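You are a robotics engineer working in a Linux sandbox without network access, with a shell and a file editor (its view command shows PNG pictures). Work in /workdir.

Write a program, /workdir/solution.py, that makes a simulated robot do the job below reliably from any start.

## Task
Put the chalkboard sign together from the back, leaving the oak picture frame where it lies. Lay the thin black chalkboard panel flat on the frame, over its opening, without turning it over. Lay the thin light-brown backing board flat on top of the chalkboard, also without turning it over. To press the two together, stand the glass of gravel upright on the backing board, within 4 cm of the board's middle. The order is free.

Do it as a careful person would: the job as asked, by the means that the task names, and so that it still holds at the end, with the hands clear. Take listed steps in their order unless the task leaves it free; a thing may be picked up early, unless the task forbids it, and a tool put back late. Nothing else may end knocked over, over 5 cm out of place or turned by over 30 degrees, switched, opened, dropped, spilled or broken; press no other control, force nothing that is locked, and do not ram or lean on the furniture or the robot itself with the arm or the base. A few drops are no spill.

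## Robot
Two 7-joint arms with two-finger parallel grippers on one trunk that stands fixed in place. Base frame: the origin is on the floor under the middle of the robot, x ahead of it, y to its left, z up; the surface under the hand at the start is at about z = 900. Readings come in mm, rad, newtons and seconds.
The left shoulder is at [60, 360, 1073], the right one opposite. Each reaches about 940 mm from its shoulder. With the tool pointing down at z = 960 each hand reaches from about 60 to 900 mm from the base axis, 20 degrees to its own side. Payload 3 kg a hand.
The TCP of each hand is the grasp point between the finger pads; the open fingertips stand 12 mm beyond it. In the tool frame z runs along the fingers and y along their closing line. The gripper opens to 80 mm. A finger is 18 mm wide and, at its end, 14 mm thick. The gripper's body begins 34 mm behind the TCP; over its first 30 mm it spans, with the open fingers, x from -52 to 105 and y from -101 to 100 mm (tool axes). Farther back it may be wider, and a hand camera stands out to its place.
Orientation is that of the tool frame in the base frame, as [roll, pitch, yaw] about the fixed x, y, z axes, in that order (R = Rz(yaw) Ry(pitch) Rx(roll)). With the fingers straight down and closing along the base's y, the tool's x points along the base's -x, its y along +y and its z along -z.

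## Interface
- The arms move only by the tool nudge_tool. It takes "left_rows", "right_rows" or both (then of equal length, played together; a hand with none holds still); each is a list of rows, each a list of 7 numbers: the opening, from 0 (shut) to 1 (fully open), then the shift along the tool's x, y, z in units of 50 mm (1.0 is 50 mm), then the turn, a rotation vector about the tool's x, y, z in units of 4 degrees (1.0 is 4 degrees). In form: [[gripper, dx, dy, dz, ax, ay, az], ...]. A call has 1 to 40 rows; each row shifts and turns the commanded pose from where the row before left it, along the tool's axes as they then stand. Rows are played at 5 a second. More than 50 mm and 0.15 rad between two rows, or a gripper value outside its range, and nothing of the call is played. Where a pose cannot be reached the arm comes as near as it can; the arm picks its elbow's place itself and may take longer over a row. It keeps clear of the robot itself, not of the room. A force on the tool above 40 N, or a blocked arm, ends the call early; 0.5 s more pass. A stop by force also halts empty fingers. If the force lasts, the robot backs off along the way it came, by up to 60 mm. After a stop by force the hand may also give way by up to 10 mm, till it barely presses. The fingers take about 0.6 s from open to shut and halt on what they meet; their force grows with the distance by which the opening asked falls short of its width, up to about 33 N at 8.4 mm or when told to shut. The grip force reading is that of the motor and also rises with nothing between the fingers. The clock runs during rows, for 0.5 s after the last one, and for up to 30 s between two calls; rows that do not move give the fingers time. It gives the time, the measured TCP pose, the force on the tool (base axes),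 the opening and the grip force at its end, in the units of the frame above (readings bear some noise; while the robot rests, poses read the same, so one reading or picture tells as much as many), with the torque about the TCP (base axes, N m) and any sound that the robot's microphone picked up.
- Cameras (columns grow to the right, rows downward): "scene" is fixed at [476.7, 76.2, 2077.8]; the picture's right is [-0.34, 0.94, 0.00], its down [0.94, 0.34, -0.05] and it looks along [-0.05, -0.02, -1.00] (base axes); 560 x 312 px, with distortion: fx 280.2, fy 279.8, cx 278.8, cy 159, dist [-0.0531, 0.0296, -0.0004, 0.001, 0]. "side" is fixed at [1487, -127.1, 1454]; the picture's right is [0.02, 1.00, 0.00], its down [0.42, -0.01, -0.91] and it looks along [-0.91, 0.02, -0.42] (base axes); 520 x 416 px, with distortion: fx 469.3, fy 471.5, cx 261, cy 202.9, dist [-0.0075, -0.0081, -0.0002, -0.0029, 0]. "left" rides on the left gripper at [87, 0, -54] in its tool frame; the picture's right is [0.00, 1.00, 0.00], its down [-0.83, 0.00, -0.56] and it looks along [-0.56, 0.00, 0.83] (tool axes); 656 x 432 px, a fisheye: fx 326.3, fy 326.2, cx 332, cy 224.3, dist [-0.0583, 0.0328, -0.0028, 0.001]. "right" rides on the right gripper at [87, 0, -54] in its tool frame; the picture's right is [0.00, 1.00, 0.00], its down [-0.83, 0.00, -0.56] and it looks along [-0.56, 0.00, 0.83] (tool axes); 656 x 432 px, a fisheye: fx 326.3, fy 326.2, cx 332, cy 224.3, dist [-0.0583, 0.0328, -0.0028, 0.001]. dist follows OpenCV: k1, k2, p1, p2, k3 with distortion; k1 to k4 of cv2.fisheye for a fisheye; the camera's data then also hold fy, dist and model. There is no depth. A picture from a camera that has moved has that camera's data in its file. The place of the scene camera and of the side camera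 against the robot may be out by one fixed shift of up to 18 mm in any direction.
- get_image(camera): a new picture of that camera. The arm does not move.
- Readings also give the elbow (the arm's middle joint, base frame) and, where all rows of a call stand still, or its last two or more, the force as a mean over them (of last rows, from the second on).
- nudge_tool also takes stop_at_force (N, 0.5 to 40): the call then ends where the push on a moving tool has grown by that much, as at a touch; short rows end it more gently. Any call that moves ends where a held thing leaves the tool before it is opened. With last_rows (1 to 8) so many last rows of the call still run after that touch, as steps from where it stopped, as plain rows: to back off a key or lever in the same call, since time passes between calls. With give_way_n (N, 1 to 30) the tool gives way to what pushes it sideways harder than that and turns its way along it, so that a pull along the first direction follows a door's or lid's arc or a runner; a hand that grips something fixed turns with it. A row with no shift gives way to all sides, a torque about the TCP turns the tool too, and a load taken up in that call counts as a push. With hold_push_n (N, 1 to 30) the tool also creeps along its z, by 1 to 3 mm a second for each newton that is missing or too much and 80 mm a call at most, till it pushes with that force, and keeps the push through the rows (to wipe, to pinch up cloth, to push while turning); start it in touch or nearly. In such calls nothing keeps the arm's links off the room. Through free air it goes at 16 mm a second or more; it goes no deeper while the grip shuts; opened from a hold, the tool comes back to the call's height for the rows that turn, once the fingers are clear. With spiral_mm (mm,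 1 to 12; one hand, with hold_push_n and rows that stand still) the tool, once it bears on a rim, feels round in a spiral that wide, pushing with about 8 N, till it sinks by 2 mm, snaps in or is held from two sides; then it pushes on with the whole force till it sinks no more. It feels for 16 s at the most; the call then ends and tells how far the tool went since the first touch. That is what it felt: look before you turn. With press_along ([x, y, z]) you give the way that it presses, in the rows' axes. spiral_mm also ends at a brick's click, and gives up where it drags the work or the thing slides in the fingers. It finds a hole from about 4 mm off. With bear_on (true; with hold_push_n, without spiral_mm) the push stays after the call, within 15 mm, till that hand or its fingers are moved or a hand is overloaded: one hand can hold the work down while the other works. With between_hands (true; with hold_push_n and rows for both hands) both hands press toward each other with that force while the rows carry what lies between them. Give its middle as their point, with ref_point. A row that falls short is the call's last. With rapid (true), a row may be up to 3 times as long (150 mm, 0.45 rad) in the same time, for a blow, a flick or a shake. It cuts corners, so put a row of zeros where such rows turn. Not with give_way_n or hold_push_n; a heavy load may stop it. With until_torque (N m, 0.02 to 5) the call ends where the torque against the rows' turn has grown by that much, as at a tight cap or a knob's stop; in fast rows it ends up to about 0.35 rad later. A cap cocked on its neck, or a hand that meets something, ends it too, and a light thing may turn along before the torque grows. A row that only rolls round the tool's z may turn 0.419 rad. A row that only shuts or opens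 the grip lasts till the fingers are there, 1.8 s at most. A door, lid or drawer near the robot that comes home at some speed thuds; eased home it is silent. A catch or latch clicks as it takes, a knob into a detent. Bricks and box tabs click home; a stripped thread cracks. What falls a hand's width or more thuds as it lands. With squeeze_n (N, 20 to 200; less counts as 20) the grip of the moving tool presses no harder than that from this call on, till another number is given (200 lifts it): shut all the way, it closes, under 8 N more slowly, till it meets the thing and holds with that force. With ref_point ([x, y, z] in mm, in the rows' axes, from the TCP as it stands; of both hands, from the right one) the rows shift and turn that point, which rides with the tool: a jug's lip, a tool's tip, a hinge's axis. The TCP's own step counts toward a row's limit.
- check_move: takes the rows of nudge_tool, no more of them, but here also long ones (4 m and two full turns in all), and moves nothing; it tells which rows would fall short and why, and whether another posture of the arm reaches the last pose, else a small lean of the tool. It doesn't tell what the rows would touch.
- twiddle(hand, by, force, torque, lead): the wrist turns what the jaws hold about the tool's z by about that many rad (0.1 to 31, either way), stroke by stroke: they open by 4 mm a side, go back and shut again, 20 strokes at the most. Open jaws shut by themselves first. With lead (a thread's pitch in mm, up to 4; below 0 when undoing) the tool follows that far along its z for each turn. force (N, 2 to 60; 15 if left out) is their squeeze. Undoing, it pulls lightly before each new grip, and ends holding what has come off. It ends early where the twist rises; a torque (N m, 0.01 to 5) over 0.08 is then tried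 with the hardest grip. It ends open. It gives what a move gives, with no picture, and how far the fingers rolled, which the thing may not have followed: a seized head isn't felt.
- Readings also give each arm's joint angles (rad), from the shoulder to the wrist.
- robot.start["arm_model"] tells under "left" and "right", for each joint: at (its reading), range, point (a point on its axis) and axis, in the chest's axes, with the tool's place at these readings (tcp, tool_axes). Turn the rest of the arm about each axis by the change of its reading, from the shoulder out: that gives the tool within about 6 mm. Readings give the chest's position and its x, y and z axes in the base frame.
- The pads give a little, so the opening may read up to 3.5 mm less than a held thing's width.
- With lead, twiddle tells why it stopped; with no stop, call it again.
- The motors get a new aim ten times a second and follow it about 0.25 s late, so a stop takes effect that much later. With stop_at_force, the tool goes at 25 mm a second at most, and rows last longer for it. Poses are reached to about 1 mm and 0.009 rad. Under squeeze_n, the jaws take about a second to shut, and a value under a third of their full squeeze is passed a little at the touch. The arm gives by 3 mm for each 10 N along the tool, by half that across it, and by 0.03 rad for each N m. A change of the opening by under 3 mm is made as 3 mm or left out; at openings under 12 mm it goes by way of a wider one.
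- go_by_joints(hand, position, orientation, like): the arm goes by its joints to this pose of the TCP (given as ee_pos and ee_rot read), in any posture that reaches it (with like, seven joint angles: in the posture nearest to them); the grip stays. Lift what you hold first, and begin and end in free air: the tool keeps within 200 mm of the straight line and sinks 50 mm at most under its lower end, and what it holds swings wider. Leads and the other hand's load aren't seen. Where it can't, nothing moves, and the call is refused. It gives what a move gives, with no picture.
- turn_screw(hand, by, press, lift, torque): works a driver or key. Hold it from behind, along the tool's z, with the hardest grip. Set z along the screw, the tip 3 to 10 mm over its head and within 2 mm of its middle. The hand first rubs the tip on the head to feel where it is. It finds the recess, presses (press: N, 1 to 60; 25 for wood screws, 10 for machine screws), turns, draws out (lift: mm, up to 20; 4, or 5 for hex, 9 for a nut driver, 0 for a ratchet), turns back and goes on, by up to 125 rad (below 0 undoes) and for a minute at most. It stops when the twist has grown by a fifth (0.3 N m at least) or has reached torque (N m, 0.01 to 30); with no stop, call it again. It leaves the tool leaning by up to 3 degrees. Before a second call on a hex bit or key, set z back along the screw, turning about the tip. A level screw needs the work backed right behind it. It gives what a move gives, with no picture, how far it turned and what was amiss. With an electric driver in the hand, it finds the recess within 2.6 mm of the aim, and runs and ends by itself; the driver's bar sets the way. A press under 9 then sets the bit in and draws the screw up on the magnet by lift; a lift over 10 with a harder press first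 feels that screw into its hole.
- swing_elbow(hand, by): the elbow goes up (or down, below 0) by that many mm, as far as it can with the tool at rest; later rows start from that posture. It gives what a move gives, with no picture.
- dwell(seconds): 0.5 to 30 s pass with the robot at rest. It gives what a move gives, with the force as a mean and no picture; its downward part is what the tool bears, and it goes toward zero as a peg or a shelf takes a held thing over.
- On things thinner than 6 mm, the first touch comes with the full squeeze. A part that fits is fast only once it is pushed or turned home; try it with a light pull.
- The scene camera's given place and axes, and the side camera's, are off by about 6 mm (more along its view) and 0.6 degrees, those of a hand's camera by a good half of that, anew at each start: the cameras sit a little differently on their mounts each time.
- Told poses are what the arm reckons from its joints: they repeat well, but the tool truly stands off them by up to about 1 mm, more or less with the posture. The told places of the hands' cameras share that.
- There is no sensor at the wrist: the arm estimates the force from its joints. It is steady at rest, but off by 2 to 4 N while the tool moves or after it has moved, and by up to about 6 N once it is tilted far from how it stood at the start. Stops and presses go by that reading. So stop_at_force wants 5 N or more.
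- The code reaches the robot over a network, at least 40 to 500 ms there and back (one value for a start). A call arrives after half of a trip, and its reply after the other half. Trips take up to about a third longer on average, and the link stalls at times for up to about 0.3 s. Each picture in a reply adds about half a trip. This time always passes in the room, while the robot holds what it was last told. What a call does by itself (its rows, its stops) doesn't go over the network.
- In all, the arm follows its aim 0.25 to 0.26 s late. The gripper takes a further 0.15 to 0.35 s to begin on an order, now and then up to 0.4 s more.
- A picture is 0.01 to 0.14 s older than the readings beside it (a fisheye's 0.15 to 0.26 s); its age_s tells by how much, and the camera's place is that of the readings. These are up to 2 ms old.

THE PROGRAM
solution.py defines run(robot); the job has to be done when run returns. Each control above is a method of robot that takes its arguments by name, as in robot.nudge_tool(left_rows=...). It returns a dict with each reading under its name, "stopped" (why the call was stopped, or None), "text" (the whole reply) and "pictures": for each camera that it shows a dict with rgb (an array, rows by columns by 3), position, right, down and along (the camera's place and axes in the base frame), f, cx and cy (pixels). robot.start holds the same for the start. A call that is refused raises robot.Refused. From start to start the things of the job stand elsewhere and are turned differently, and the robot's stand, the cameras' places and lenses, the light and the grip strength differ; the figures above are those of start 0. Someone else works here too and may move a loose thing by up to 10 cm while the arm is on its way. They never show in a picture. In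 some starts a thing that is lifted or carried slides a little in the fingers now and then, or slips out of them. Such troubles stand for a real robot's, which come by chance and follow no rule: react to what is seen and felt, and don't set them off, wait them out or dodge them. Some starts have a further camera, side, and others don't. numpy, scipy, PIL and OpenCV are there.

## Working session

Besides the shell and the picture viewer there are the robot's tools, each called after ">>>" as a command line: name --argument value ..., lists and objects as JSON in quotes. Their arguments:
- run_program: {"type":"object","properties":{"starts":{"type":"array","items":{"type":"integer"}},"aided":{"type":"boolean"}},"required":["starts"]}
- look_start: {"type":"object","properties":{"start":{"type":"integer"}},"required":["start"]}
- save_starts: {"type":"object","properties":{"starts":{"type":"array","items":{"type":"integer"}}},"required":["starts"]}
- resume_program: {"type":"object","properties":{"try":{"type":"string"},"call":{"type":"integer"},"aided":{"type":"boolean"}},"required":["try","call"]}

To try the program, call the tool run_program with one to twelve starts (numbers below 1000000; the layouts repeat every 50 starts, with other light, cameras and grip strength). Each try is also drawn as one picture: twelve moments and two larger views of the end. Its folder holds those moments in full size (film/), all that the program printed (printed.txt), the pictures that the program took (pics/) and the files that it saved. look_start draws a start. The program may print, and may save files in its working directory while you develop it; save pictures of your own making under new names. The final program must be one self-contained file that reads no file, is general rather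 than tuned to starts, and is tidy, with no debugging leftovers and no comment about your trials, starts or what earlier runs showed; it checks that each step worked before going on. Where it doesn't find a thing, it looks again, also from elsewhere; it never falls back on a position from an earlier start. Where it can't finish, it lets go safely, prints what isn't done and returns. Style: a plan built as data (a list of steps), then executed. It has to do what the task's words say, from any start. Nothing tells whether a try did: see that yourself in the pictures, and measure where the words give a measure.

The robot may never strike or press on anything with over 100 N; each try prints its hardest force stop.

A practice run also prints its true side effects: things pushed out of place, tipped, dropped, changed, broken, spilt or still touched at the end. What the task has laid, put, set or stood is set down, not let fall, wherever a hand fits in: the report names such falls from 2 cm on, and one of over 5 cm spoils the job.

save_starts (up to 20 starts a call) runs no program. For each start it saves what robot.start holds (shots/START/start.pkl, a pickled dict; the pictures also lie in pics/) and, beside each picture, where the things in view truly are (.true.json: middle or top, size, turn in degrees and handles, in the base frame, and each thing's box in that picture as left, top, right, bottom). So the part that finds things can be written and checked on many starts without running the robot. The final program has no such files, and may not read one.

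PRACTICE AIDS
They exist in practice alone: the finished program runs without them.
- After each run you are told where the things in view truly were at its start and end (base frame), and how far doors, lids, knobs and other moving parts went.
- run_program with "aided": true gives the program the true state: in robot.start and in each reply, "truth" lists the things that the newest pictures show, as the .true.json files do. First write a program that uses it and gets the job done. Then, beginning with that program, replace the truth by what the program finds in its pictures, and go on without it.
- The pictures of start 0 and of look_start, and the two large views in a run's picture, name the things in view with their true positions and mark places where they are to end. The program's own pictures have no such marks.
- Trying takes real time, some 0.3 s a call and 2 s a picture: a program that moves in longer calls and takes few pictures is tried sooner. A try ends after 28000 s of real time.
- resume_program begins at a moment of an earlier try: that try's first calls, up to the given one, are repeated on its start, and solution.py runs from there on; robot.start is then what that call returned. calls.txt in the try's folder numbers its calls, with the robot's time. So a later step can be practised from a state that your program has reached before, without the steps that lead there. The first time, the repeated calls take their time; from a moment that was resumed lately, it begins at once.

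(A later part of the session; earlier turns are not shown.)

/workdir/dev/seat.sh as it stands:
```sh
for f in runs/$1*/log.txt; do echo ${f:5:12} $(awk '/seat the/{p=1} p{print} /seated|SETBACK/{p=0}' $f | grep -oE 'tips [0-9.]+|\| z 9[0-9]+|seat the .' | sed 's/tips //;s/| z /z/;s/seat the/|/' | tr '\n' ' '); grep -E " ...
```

>>> run_program --starts '[49,99,135,90,91,93,94,95,96,98]' --aided true

```text
start 49: the program ran to its end; ended at 352 s after 194 calls; force stops 0; side effects: none; picture: runs/041_start49/film.png
truly, at the start (base frame, mm): chalkboard panel middle [370.0, 360.0, 901.0], turned 0.0 degrees; oak picture frame middle [430.0, -50.0, 921.0], turned 0.0 degrees; backing board middle [370.0, -450.0, 901.0], turned -180.0 degrees; glass of gravel middle [755.0, -169.0, 950.0], turned -148.0 degrees; cotton rag middle [567.0, -522.0, 907.0], its own corners [[523.0, -435.0, 907.0], [532.0, -638.0, 909.0], [644.0, -610.0, 901.0], [593.0, -408.0, 901.0]], 44% lying open; cordless glue gun middle [693.0, 243.0, 1025.0], turned -14.0 degrees; glue gun trigger middle [671.0, 248.0, 1038.0], slid to -0.0 (shut 0.0, open 14.0); battery pack middle [646.0, 254.0, 923.0], turned -14.0 degrees
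truly, at the end (base frame, mm): chalkboard panel middle [430.0, -50.0, 938.0], turned 0.0 degrees; oak picture frame middle [430.0, -50.0, 921.0], turned 0.0 degrees; backing board middle [431.0, -50.0, 940.0], turned -180.0 degrees; glass of gravel middle [431.0, -49.0, 991.0], turned -148.0 degrees; cordless glue gun middle [693.0, 243.0, 1025.0], turned -14.0 degrees; glue gun trigger middle [671.0, 248.0, 1038.0], slid to -0.0 (shut 0.0, open 14.0); battery pack middle [646.0, 254.0, 923.0], turned -14.0 degrees
truly, parts that move: glue gun trigger slides from 0 (shut) to 14 (open) mm: -0 at the start, -0 to -0 on the way, -0 at the end; glue gun switch slides from 0 (shut) to 11 (open) mm: 11 at the start, 11 to 11 on the way, 11 at the end; staple gun lever turns from 0 (shut) to 25 (open) degrees: -0 at the start, -0 to -0 on the way, -0 at the end
Could not pick up the chalkboard: the left hand fell short of its aim
The sign is put together and the glass stands on it.

start 99: the program ran to its end; ended at 360 s after 200 calls; force stops 0; side effects: none; picture: runs/041_start99/film.png
truly, at the start (base frame, mm): chalkboard panel middle [370.0, 360.0, 901.0], turned 0.0 degrees; oak picture frame middle [430.0, -50.0, 921.0], turned 0.0 degrees; backing board middle [370.0, -450.0, 901.0], turned -180.0 degrees; glass of gravel middle [755.0, -169.0, 950.0], turned -148.0 degrees; cotton rag middle [567.0, -522.0, 907.0], its own corners [[523.0, -435.0, 907.0], [532.0, -638.0, 909.0], [644.0, -610.0, 901.0], [593.0, -408.0, 901.0]], 44% lying open; cordless glue gun middle [693.0, 243.0, 1025.0], turned -14.0 degrees; glue gun switch middle [654.0, 279.0, 1088.0], slid to 11.0 (shut 0.0, open 11.0); glue gun trigger middle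 [671.0, 248.0, 1038.0], slid to -0.0 (shut 0.0, open 14.0); battery pack middle [646.0, 254.0, 923.0], turned -14.0 degrees; chalk marker middle [589.0, -720.0, 908.0], turned 2.0 degrees; masking tape middle [500.0, -745.0, 912.0], turned -70.0 degrees; lettering sheet middle [755.0, -512.0, 900.0], its own corners [[619.0, -399.0, 900.0], [612.0, -615.0, 900.0], [891.0, -624.0, 900.0], [898.0, -409.0, 900.0]], 100% lying open
truly, at the end (base frame, mm): chalkboard panel middle [430.0, -49.0, 938.0], turned 0.0 degrees; oak picture frame middle [430.0, -50.0, 921.0], turned 0.0 degrees; backing board middle [432.0, -49.0, 940.0], turned 180.0 degrees; glass of gravel middle [429.0, -49.0, 991.0], turned -148.0 degrees; glue gun switch middle [654.0, 279.0, 1088.0], slid to 11.0 (shut 0.0, open 11.0); cordless glue gun middle [693.0, 243.0, 1025.0], turned -14.0 degrees; glue gun trigger middle [671.0, 248.0, 1038.0], slid to -0.0 (shut 0.0, open 14.0); battery pack middle [646.0, 254.0, 923.0], turned -14.0 degrees
truly, parts that move: glue gun switch slides from 0 (shut) to 11 (open) mm: 11 at the start, 11 to 11 on the way, 11 at the end; glue gun trigger slides from 0 (shut) to 14 (open) mm: -0 at the start, -0 to -0 on the way, -0 at the end; staple gun lever turns from 0 (shut) to 25 (open) degrees: -0 at the start, -0 to -0 on the way, -0 at the end
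The sign is put together and the glass stands on it.

start 135: the program ran to its end; ended at 393 s after 216 calls; force stops 0; side effects: none; picture: runs/041_start135/film.png
truly, at the start (base frame, mm): chalkboard panel middle [428.0, 301.0, 901.0], turned -172.0 degrees; oak picture frame middle [480.0, -100.0, 921.0], turned 0.0 degrees; backing board middle [420.0, -500.0, 901.0], turned 180.0 degrees; glass of gravel middle [895.0, -40.0, 950.0], turned -156.0 degrees; cotton rag middle [617.0, -572.0, 907.0], its own corners [[573.0, -485.0, 907.0], [582.0, -688.0, 909.0], [694.0, -660.0, 901.0], [643.0, -458.0, 901.0]], 44% lying open; cordless glue gun middle [743.0, 192.0, 1025.0], turned -14.0 degrees; glue gun trigger middle [721.0, 198.0, 1038.0], slid to -0.0 (shut 0.0, open 14.0)
truly, at the end (base frame, mm): chalkboard panel middle [480.0, -99.0, 938.0], turned -180.0 degrees; oak picture frame middle [480.0, -100.0, 921.0], turned 0.0 degrees; backing board middle [481.0, -100.0, 940.0], turned 180.0 degrees; glass of gravel middle [483.0, -97.0, 991.0], turned -156.0 degrees; cordless glue gun middle [743.0, 192.0, 1025.0], turned -14.0 degrees; glue gun trigger middle [721.0, 198.0, 1038.0], slid to -0.0 (shut 0.0, open 14.0)
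truly, parts that move: glue gun trigger slides from 0 (shut) to 14 (open) mm: -0 at the start, -0 to -0 on the way, -0 at the end; glue gun switch slides from 0 (shut) to 11 (open) mm: 11 at the start, 11 to 11 on the way, 11 at the end; staple gun lever turns from 0 (shut) to 25 (open) degrees: -0 at the start, -0 to -0 on the way, -0 at the end
Could not slide the chalkboard to the table's edge: the left hand fell short of its aim
The sign is put together and the glass stands on it.

start 90: the program ran to its end; ended at 403 s after 209 calls; force stops 0; side effects: none; picture: runs/041_start90/film.png
truly, at the start (base frame, mm): chalkboard panel middle [436.0, 359.0, 901.0], turned 95.0 degrees; oak picture frame middle [480.0, 0.0, 921.0], turned 0.0 degrees; backing board middle [420.0, -400.0, 901.0], turned -180.0 degrees; glass of gravel middle [650.0, -263.0, 950.0], turned 74.0 degrees; cordless glue gun middle [743.0, 293.0, 1025.0], turned -14.0 degrees; glue gun trigger middle [721.0, 298.0, 1038.0], slid to -0.0 (shut 0.0, open 14.0); battery pack middle [696.0, 304.0, 923.0], turned -14.0 degrees; cotton rag middle [617.0, -472.0, 907.0], its own corners [[573.0, -385.0, 907.0], [582.0, -588.0, 909.0], [694.0, -560.0, 901.0], [643.0, -358.0, 901.0]], 44% lying open
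truly, at the end (base frame, mm): chalkboard panel middle [480.0, 1.0, 938.0], turned 0.0 degrees; oak picture frame middle [480.0, 0.0, 921.0], turned 0.0 degrees; backing board middle [481.0, 0.0, 940.0], turned -180.0 degrees; glass of gravel middle [484.0, 2.0, 991.0], turned 77.0 degrees; cordless glue gun middle [743.0, 293.0, 1025.0], turned -14.0 degrees; glue gun trigger middle [721.0, 298.0, 1038.0], slid to -0.0 (shut 0.0, open 14.0); battery pack middle [696.0, 304.0, 923.0], turned -14.0 degrees
truly, parts that move: glue gun trigger slides from 0 (shut) to 14 (open) mm: -0 at the start, -0 to -0 on the way, -0 at the end; glue gun switch slides from 0 (shut) to 11 (open) mm: 11 at the start, 11 to 11 on the way, 11 at the end; staple gun lever turns from 0 (shut) to 25 (open) degrees: -0 at the start, -0 to -0 on the way, -0 at the end
Could not stand the glass on the backing board: a move was stopped: stopped in row 3 (right hand): the held thing left the tool; the commanded pose is now the measured one
The sign is put together and the glass stands on it.

start 91: the program ran to its end; ended at 383 s after 216 calls; force stops 0; side effects: none; picture: runs/041_start91/film.png
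truly, at the start (base frame, mm): chalkboard panel middle [470.0, 460.0, 901.0], turned 0.0 degrees; oak picture frame middle [530.0, 50.0, 921.0], turned 0.0 degrees; backing board middle [466.0, -367.0, 901.0], turned 4.0 degrees; glass of gravel middle [838.0, -22.0, 950.0], turned 167.0 degrees; cordless glue gun middle [793.0, 343.0, 1025.0], turned -14.0 degrees; glue gun trigger middle [771.0, 348.0, 1038.0], slid to -0.0 (shut 0.0, open 14.0); battery pack middle [746.0, 354.0, 923.0], turned -14.0 degrees; cotton rag middle [667.0, -422.0, 907.0], its own corners [[623.0, -335.0, 907.0], [632.0, -538.0, 909.0], [744.0, -510.0, 901.0], [693.0, -308.0, 901.0]], 44% lying open; lettering sheet middle [855.0, -412.0, 900.0], its own corners [[719.0, -299.0, 900.0], [712.0, -515.0, 900.0], [991.0, -524.0, 900.0], [998.0, -309.0, 900.0]], 100% lying open; chalk marker middle [689.0, -620.0, 908.0], turned 2.0 degrees; masking tape middle [600.0, -645.0, 912.0], turned -70.0 degrees
truly, at the end (base frame, mm): chalkboard panel middle [531.0, 51.0, 938.0], turned 0.0 degrees; oak picture frame middle [530.0, 50.0, 921.0], turned 0.0 degrees; backing board middle [531.0, 51.0, 940.0], turned 0.0 degrees; glass of gravel middle [532.0, 52.0, 991.0], turned 167.0 degrees; cordless glue gun middle [793.0, 343.0, 1025.0], turned -14.0 degrees; glue gun trigger middle [771.0, 348.0, 1038.0], slid to -0.0 (shut 0.0, open 14.0)
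truly, parts that move: glue gun trigger slides from 0 (shut) to 14 (open) mm: -0 at the start, -0 to -0 on the way, -0 at the end; glue gun switch slides from 0 (shut) to 11 (open) mm: 11 at the start, 11 to 11 on the way, 11 at the end; staple gun lever turns from 0 (shut) to 25 (open) degrees: -0 at the start, -0 to -0 on the way, -0 at the end
The sign is put together and the glass stands on it.

start 93: the program ran to its end; ended at 371 s after 192 calls; force stops 0; side effects: none; picture: runs/041_start93/film.png
truly, at the start (base frame, mm): chalkboard panel middle [370.0, 360.0, 901.0], turned 0.0 degrees; oak picture frame middle [479.0, -11.0, 921.0], turned 92.0 degrees; backing board middle [370.0, -450.0, 901.0], turned 180.0 degrees; glass of gravel middle [750.0, -290.0, 950.0], turned -10.0 degrees; cotton rag middle [567.0, -522.0, 907.0], its own corners [[523.0, -435.0, 907.0], [532.0, -638.0, 909.0], [644.0, -610.0, 901.0], [593.0, -408.0, 901.0]], 44% lying open; cordless glue gun middle [693.0, 242.0, 1025.0], turned -14.0 degrees; glue gun trigger middle [671.0, 248.0, 1038.0], slid to -0.0 (shut 0.0, open 14.0); chalk marker middle [589.0, -720.0, 908.0], turned 2.0 degrees; masking tape middle [500.0, -745.0, 912.0], turned -70.0 degrees; lettering sheet middle [755.0, -512.0, 900.0], its own corners [[619.0, -400.0, 900.0], [612.0, -615.0, 900.0], [891.0, -625.0, 900.0], [898.0, -409.0, 900.0]], 100% lying open; pencil middle [615.0, -736.0, 904.0], turned 86.0 degrees; battery pack middle [646.0, 254.0, 923.0], turned -14.0 degrees; marker cap middle [592.0, -773.0, 909.0], turned 2.0 degrees; silk dahlia middle [694.0, -741.0, 921.0], turned -70.0 degrees; berry sprig middle [342.0, -801.0, 912.0], turned -20.0 degrees
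truly, at the end (base frame, mm): chalkboard panel middle [479.0, -10.0, 938.0], turned -88.0 degrees; oak picture frame middle [479.0, -11.0, 921.0], turned 92.0 degrees; backing board middle [480.0, -11.0, 940.0], turned -88.0 degrees; glass of gravel middle [480.0, -10.0, 991.0], turned -10.0 degrees; cordless glue gun middle [693.0, 242.0, 1025.0], turned -14.0 degrees; glue gun trigger middle [671.0, 248.0, 1038.0], slid to -0.0 (shut 0.0, open 14.0); battery pack middle [646.0, 254.0, 923.0], turned -14.0 degrees
truly, parts that move: glue gun trigger slides from 0 (shut) to 14 (open) mm: -0 at the start, -0 to -0 on the way, -0 at the end; glue gun switch slides from 0 (shut) to 11 (open) mm: 11 at the start, 11 to 11 on the way, 11 at the end; staple gun lever turns from 0 (shut) to 25 (open) degrees: -0 at the start, -0 to -0 on the way, -0 at the end
Could not slide the chalkboard to the table's edge: the chalkboard is not seen where it was
The sign is put together and the glass stands on it.

start 94: the program ran to its end; ended at 404 s after 210 calls; force stops 0; side effects: none; picture: runs/041_start94/film.png
truly, at the start (base frame, mm): chalkboard panel middle [370.0, 410.0, 901.0], turned 0.0 degrees; oak picture frame middle [417.0, 1.0, 921.0], turned 179.0 degrees; backing board middle [370.0, -400.0, 901.0], turned -180.0 degrees; glass of gravel middle [855.0, -142.0, 950.0], turned -177.0 degrees; cordless glue gun middle [693.0, 293.0, 1025.0], turned -14.0 degrees; glue gun trigger middle [671.0, 298.0, 1038.0], slid to -0.0 (shut 0.0, open 14.0); cotton rag middle [567.0, -472.0, 907.0], its own corners [[523.0, -385.0, 907.0], [532.0, -588.0, 909.0], [644.0, -560.0, 901.0], [593.0, -358.0, 901.0]], 44% lying open;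 battery pack middle [646.0, 304.0, 923.0], turned -14.0 degrees; chalk marker middle [589.0, -670.0, 908.0], turned 2.0 degrees; masking tape middle [500.0, -695.0, 912.0], turned -70.0 degrees; lettering sheet middle [755.0, -462.0, 900.0], its own corners [[619.0, -349.0, 900.0], [612.0, -565.0, 900.0], [891.0, -574.0, 900.0], [898.0, -359.0, 900.0]], 100% lying open
truly, at the end (base frame, mm): chalkboard panel middle [418.0, 1.0, 938.0], turned -1.0 degrees; oak picture frame middle [417.0, 1.0, 921.0], turned 179.0 degrees; backing board middle [418.0, 1.0, 940.0], turned 179.0 degrees; glass of gravel middle [423.0, 3.0, 991.0], turned -177.0 degrees; cordless glue gun middle [693.0, 293.0, 1025.0], turned -14.0 degrees; glue gun trigger middle [671.0, 298.0, 1038.0], slid to -0.0 (shut 0.0, open 14.0); battery pack middle [646.0, 304.0, 923.0], turned -14.0 degrees
truly, parts that move: glue gun trigger slides from 0 (shut) to 14 (open) mm: -0 at the start, -0 to -0 on the way, -0 at the end; glue gun switch slides from 0 (shut) to 11 (open) mm: 11 at the start, 11 to 11 on the way, 11 at the end; staple gun lever turns from 0 (shut) to 25 (open) degrees: -0 at the start, -0 to -0 on the way, -0 at the end
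Could not pick up the chalkboard: the chalkboard does not sit in the fingers as it was gripped
The sign is put together and the glass stands on it.

start 95: the program ran to its end; ended at 351 s after 197 calls; force stops 0; side effects: none; picture: runs/041_start95/film.png
truly, at the start (base frame, mm): chalkboard panel middle [370.0, 360.0, 901.0], turned 0.0 degrees; oak picture frame middle [430.0, -50.0, 921.0], turned 0.0 degrees; backing board middle [360.0, -443.0, 901.0], turned 0.0 degrees; glass of gravel middle [695.0, -24.0, 950.0], turned 17.0 degrees; cotton rag middle [567.0, -522.0, 907.0], its own corners [[523.0, -435.0, 907.0], [532.0, -638.0, 909.0], [644.0, -610.0, 901.0], [593.0, -408.0, 901.0]], 44% lying open; cordless glue gun middle [693.0, 242.0, 1025.0], turned -14.0 degrees; glue gun trigger middle [671.0, 248.0, 1038.0], slid to -0.0 (shut 0.0, open 14.0); glue gun switch middle [654.0, 279.0, 1088.0], slid to 11.0 (shut 0.0, open 11.0); battery pack middle [646.0, 254.0, 923.0], turned -14.0 degrees; chalk marker middle [589.0, -720.0, 908.0], turned 2.0 degrees; lettering sheet middle [755.0, -512.0, 900.0], its own corners [[619.0, -400.0, 900.0], [612.0, -615.0, 900.0], [891.0, -625.0, 900.0], [898.0, -409.0, 900.0]], 100% lying open; masking tape middle [500.0, -745.0, 912.0], turned -70.0 degrees; pencil middle [615.0, -736.0, 904.0], turned 86.0 degrees; marker cap middle [592.0, -773.0, 909.0], turned 2.0 degrees; silk dahlia middle [694.0, -741.0, 921.0], turned -70.0 degrees; berry sprig middle [342.0, -801.0, 912.0], turned -20.0 degrees
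truly, at the end (base frame, mm): chalkboard panel middle [430.0, -50.0, 938.0], turned 0.0 degrees; oak picture frame middle [430.0, -50.0, 921.0], turned 0.0 degrees; backing board middle [431.0, -50.0, 940.0], turned 0.0 degrees; glass of gravel middle [433.0, -47.0, 991.0], turned 17.0 degrees; glue gun switch middle [654.0, 279.0, 1088.0], slid to 11.0 (shut 0.0, open 11.0); cordless glue gun middle [693.0, 242.0, 1025.0], turned -14.0 degrees; glue gun trigger middle [671.0, 248.0, 1038.0], slid to -0.0 (shut 0.0, open 14.0); battery pack middle [646.0, 254.0, 923.0], turned -14.0 degrees
truly, parts that move: glue gun trigger slides from 0 (shut) to 14 (open) mm: -0 at the start, -0 to -0 on the way, -0 at the end; glue gun switch slides from 0 (shut) to 11 (open) mm: 11 at the start, 11 to 11 on the way, 11 at the end; staple gun lever turns from 0 (shut) to 25 (open) degrees: -0 at the start, -0 to -0 on the way, -0 at the end
The sign is put together and the glass stands on it.

start 96: the program ran to its end; ended at 397 s after 217 calls; force stops 0; side effects: none; picture: runs/041_start96/film.png
truly, at the start (base frame, mm): chalkboard panel middle [420.0, 410.0, 901.0], turned 0.0 degrees; oak picture frame middle [431.0, -6.0, 921.0], turned 178.0 degrees; backing board middle [420.0, -400.0, 901.0], turned -180.0 degrees; glass of gravel middle [893.0, 91.0, 950.0], turned -51.0 degrees; cordless glue gun middle [743.0, 293.0, 1025.0], turned -14.0 degrees; glue gun trigger middle [721.0, 298.0, 1038.0], slid to -0.0 (shut 0.0, open 14.0); battery pack middle [696.0, 304.0, 923.0], turned -14.0 degrees; cotton rag middle [617.0, -472.0, 907.0], its own corners [[573.0, -385.0, 907.0], [582.0, -588.0, 909.0], [694.0, -560.0, 901.0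], [643.0, -358.0, 901.0]], 44% lying open
truly, at the end (base frame, mm): chalkboard panel middle [432.0, -5.0, 938.0], turned -2.0 degrees; oak picture frame middle [431.0, -6.0, 921.0], turned 178.0 degrees; backing board middle [432.0, -6.0, 940.0], turned 178.0 degrees; glass of gravel middle [434.0, -5.0, 991.0], turned -51.0 degrees; cordless glue gun middle [743.0, 293.0, 1025.0], turned -14.0 degrees; glue gun trigger middle [721.0, 298.0, 1038.0], slid to -0.0 (shut 0.0, open 14.0); battery pack middle [696.0, 304.0, 923.0], turned -14.0 degrees
truly, parts that move: glue gun trigger slides from 0 (shut) to 14 (open) mm: -0 at the start, -0 to -0 on the way, -0 at the end; glue gun switch slides from 0 (shut) to 11 (open) mm: 11 at the start, 11 to 11 on the way, 11 at the end; staple gun lever turns from 0 (shut) to 25 (open) degrees: -0 at the start, -0 to -0 on the way, -0 at the end
Could not slide the chalkboard to the table's edge: the chalkboard is not seen where it was
The sign is put together and the glass stands on it.

start 98: the program ran to its end; ended at 398 s after 189 calls; force stops 0; side effects: none; picture: runs/041_start98/film.png
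truly, at the start (base frame, mm): chalkboard panel middle [370.0, 360.0, 901.0], turned 0.0 degrees; oak picture frame middle [471.0, -27.0, 921.0], turned -95.0 degrees; backing board middle [370.0, -450.0, 901.0], turned -180.0 degrees; glass of gravel middle [711.0, -296.0, 950.0], turned -50.0 degrees; cotton rag middle [567.0, -522.0, 907.0], its own corners [[523.0, -435.0, 907.0], [532.0, -638.0, 909.0], [644.0, -610.0, 901.0], [593.0, -408.0, 901.0]], 44% lying open; cordless glue gun middle [693.0, 243.0, 1025.0], turned -14.0 degrees; glue gun trigger middle [671.0, 248.0, 1038.0], slid to -0.0 (shut 0.0, open 14.0); battery pack middle [646.0, 254.0, 923.0], turned -14.0 degrees
truly, at the end (base frame, mm): chalkboard panel middle [472.0, -26.0, 938.0], turned -95.0 degrees; oak picture frame middle [471.0, -27.0, 921.0], turned -95.0 degrees; backing board middle [473.0, -26.0, 940.0], turned -95.0 degrees; glass of gravel middle [475.0, -26.0, 991.0], turned -49.0 degrees; cordless glue gun middle [693.0, 243.0, 1025.0], turned -14.0 degrees; glue gun trigger middle [671.0, 248.0, 1038.0], slid to -0.0 (shut 0.0, open 14.0); battery pack middle [646.0, 254.0, 923.0], turned -14.0 degrees
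truly, parts that move: glue gun trigger slides from 0 (shut) to 14 (open) mm: -0 at the start, -0 to -0 on the way, -0 at the end; glue gun switch slides from 0 (shut) to 11 (open) mm: 11 at the start, 11 to 11 on the way, 11 at the end; staple gun lever turns from 0 (shut) to 25 (open) degrees: -0 at the start, -0 to -0 on the way, -0 at the end
The sign is put together and the glass stands on it.
```

```bash
cd /workdir; cp final_v2.py solution.py; bash dev/seat.sh 041
```

```text
041_start135 | c z938 939.9 z938 z938 | b z942 941.8 z940 z940
 49   85 SHORT left from [123.8 485.6 902.2] [0.62, -0.35, -2.45, 2.74, 0.27, 1.64, -1.33] via [[124.0, 486.0, 1030.0], [200.0, 529.0, 1030.0], [200.0, 529.0, 902.0]] at [125.3 485.  991.6] [0.02, 0.27, -1.72, 2.75, 0.46, 2.08, -1.62] pred [0.85, -0.55, -2.32, 2.54, 0.29, 1.65, -1.14] time: 84.7 | left_ee_pos: [125.3, 485.0, 991.6] | left_ee_rot: [-1.568, 0.003, -2.586] | left_contact_force: [-2.1, 1.7, -3.7] | left_ft_torque: [-0.24, -0.11, -0.03] | left_gripper_width: 32.2 | left_finger_force: 0.1 | left_joint angles: [0.021, 0.267, -1.724, 2.747, 0.464, 2.077, -1.625] | left_elbow: [132.9, 440.1, 1380.8] | left hand out of reach, approached as far as the arm can: row 3 (row 3: the arm wou
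 49   85 SETBACK the left hand fell short of its aim {'glue': 179, 'reach': 72, 'table': 16, 'load': 23}
 53   95  BY JOINTS left [ 0.8  1.1 -2.3  1.   1.1  2.8 -0.7]
041_start49/ | c z938 939.6 z938 z938 | b z942 941.3 z940 z940
 49   80 SHORT left from [ 72.5 510.8 902.3] [0.12, -0.46, -2.28, 2.69, 0.18, 1.64, -1.21] via [[72.0, 511.0, 1030.0], [178.0, 573.0, 1030.0], [178.0, 573.0, 902.0]] at [  72.3  510.6 1002.2] [-0.7, -0.35, -1.45, 2.74, 0.28, 1.91, -1.12] pred [0.49, -0.67, -2.2, 2.53, 0.29, 1.58, -1.02] time: 80.2 | left_ee_pos: [72.3, 510.6, 1002.2] | left_ee_rot: [-1.574, -0.001, -2.298] | left_contact_force: [-2.6, 2.7, -1.1] | left_ft_torque: [0.34, -0.02, 0.31] | left_gripper_width: 32.2 | left_finger_force: 0.0 | left_joint angles: [-0.695, -0.349, -1.447, 2.738, 0.278, 1.908, -1.115] | left_elbow: [-68.0, 360.1, 1373.1] | left hand out of reach, approached as far as the arm can: row 4 (row 4: the arm 
 49   80 SETBACK the left hand fell short of its aim {'glue': 2}
041_start90/ | c z941 939.6 z938 z938 | b z940 940.9 z940 z940
176  352   stopped: stopped in row 3 (right hand): the held thing left the tool; the commanded pose is now the measured one [ 647.  -262.8 1053.6] [-1.3, 0.3, -0.1]
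176  352 SETBACK a move was stopped: stopped in row 3 (right hand): the held thing left the tool; the commanded pose is now the measured one {}
041_start91/ | c z938 939.3 z938 z938 | b z940 941.5 z940 z940
041_start93/ | c z938 939.6 z938 z938 | b z940 941.3 z940 z940
 34   54 SETBACK the chalkboard is not seen where it was {'glue': 90, 'reach': 36}
041_start94/ | c z938 939.1 z938 z938 | b z942 941.5 z940 z940
 59  107 SETBACK the chalkboard does not sit in the fingers as it was gripped {'glue': 64, 'reach': 26, 'load': 4}
 67  125  BY JOINTS left [ 0.8  1.  -2.2  1.   1.1  2.7 -0.7]
041_start95/ | c z938 939.5 z938 z938 | b z942 941.7 z940 z940
041_start96/ | c z938 939.8 z938 z938 | b z942 942.0 z940 z940
 34   51 SETBACK the chalkboard is not seen where it was {}
041_start98/ | c z938 939.7 z938 z938 | b z942 941.5 z940 z940
041_start99/ | c z938 939.6 z938 z938 | b z940 940.7 z940 z940
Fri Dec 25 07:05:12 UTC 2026
```

```bash
cd /workdir && cmp solution.py final_v2.py && echo same && python3 -m py_compile solution.py && wc -l solution.py && grep -n -i -E "debug|truth|open\(|imwrite|pickle|start [0-9]|trial" solution.py; sed -n 1,80p solution.py
```

```text
same
1741 solution.py
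"""Puts a chalkboard sign together: chalkboard into the frame, backing board on it, glass on top.

Each panel is slid over the table's near edge with the fingertips, turned so that a level hand can
take it by its faces, carried over, lowered far edge first and nudged home in the frame's rebate.
Lengths are in mm and angles in radians, in the robot's base frame.
"""
from dataclasses import dataclass
from itertools import product

import cv2
import numpy as np
from scipy.ndimage import gaussian_filter1d, grey_erosion, label, map_coordinates, maximum_filter
from scipy.optimize import least_squares
from scipy.spatial import cKDTree
from scipy.spatial.distance import cdist
from scipy.spatial.transform import Rotation

TABLE_Z = 900.0
PANEL_HALF = (124.5, 167.0)
PANEL_THICK = 2.0
FRAME_HALF = (159.5, 202.0)
FRAME_SHOULDER_Z = 921.0        # top of the frame's outer wall
LEDGE_Z = 937.0                 # floor of the rebate that takes the panels
LEDGE_WIDTH = 7.0
FRAME_TOP_Z = 942.0
GLASS_RADIUS = 36.5
GLASS_HEIGHT = 100.0
GLUE_GUN_HEIGHT = 216.0
FINGERTIP = 12.0                # from the TCP to the fingertips
FINGER_WIDTH = 18.0
OPENING = 80.0

SIDE = {'left': 1, 'right': -1}
OTHER = {'left': 'right', 'right': 'left'}
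UP = np.array([0.0, 0.0, 1.0])
rad = np.radians


class Setback(Exception):
    """A step did not work out; the text tells what was seen or felt."""


# ---------------------------------------------------------------- geometry

def unit(vector):
    return np.asarray(vector, float) / np.linalg.norm(vector)


def turn(axis, angle):
    return Rotation.from_rotvec(unit(axis) * angle).as_matrix()


def heading(angle):
    return np.array([np.cos(angle), np.sin(angle), 0.0])


def bearing(vector):
    return float(np.arctan2(vector[1], vector[0]))


def wrap(angle, period=2 * np.pi):
    return (angle + period / 2) % period - period / 2


def at_height(point, z):
    return np.array([point[0], point[1], z], float)


def axes_from(z, y):
    z = unit(z)
    y = unit(y - z * np.dot(y, z))
    return np.column_stack([np.cross(y, z), y, z])


@dataclass
class Pose:
    p: np.ndarray
    R: np.ndarray

    def __matmul__(self, other):
```

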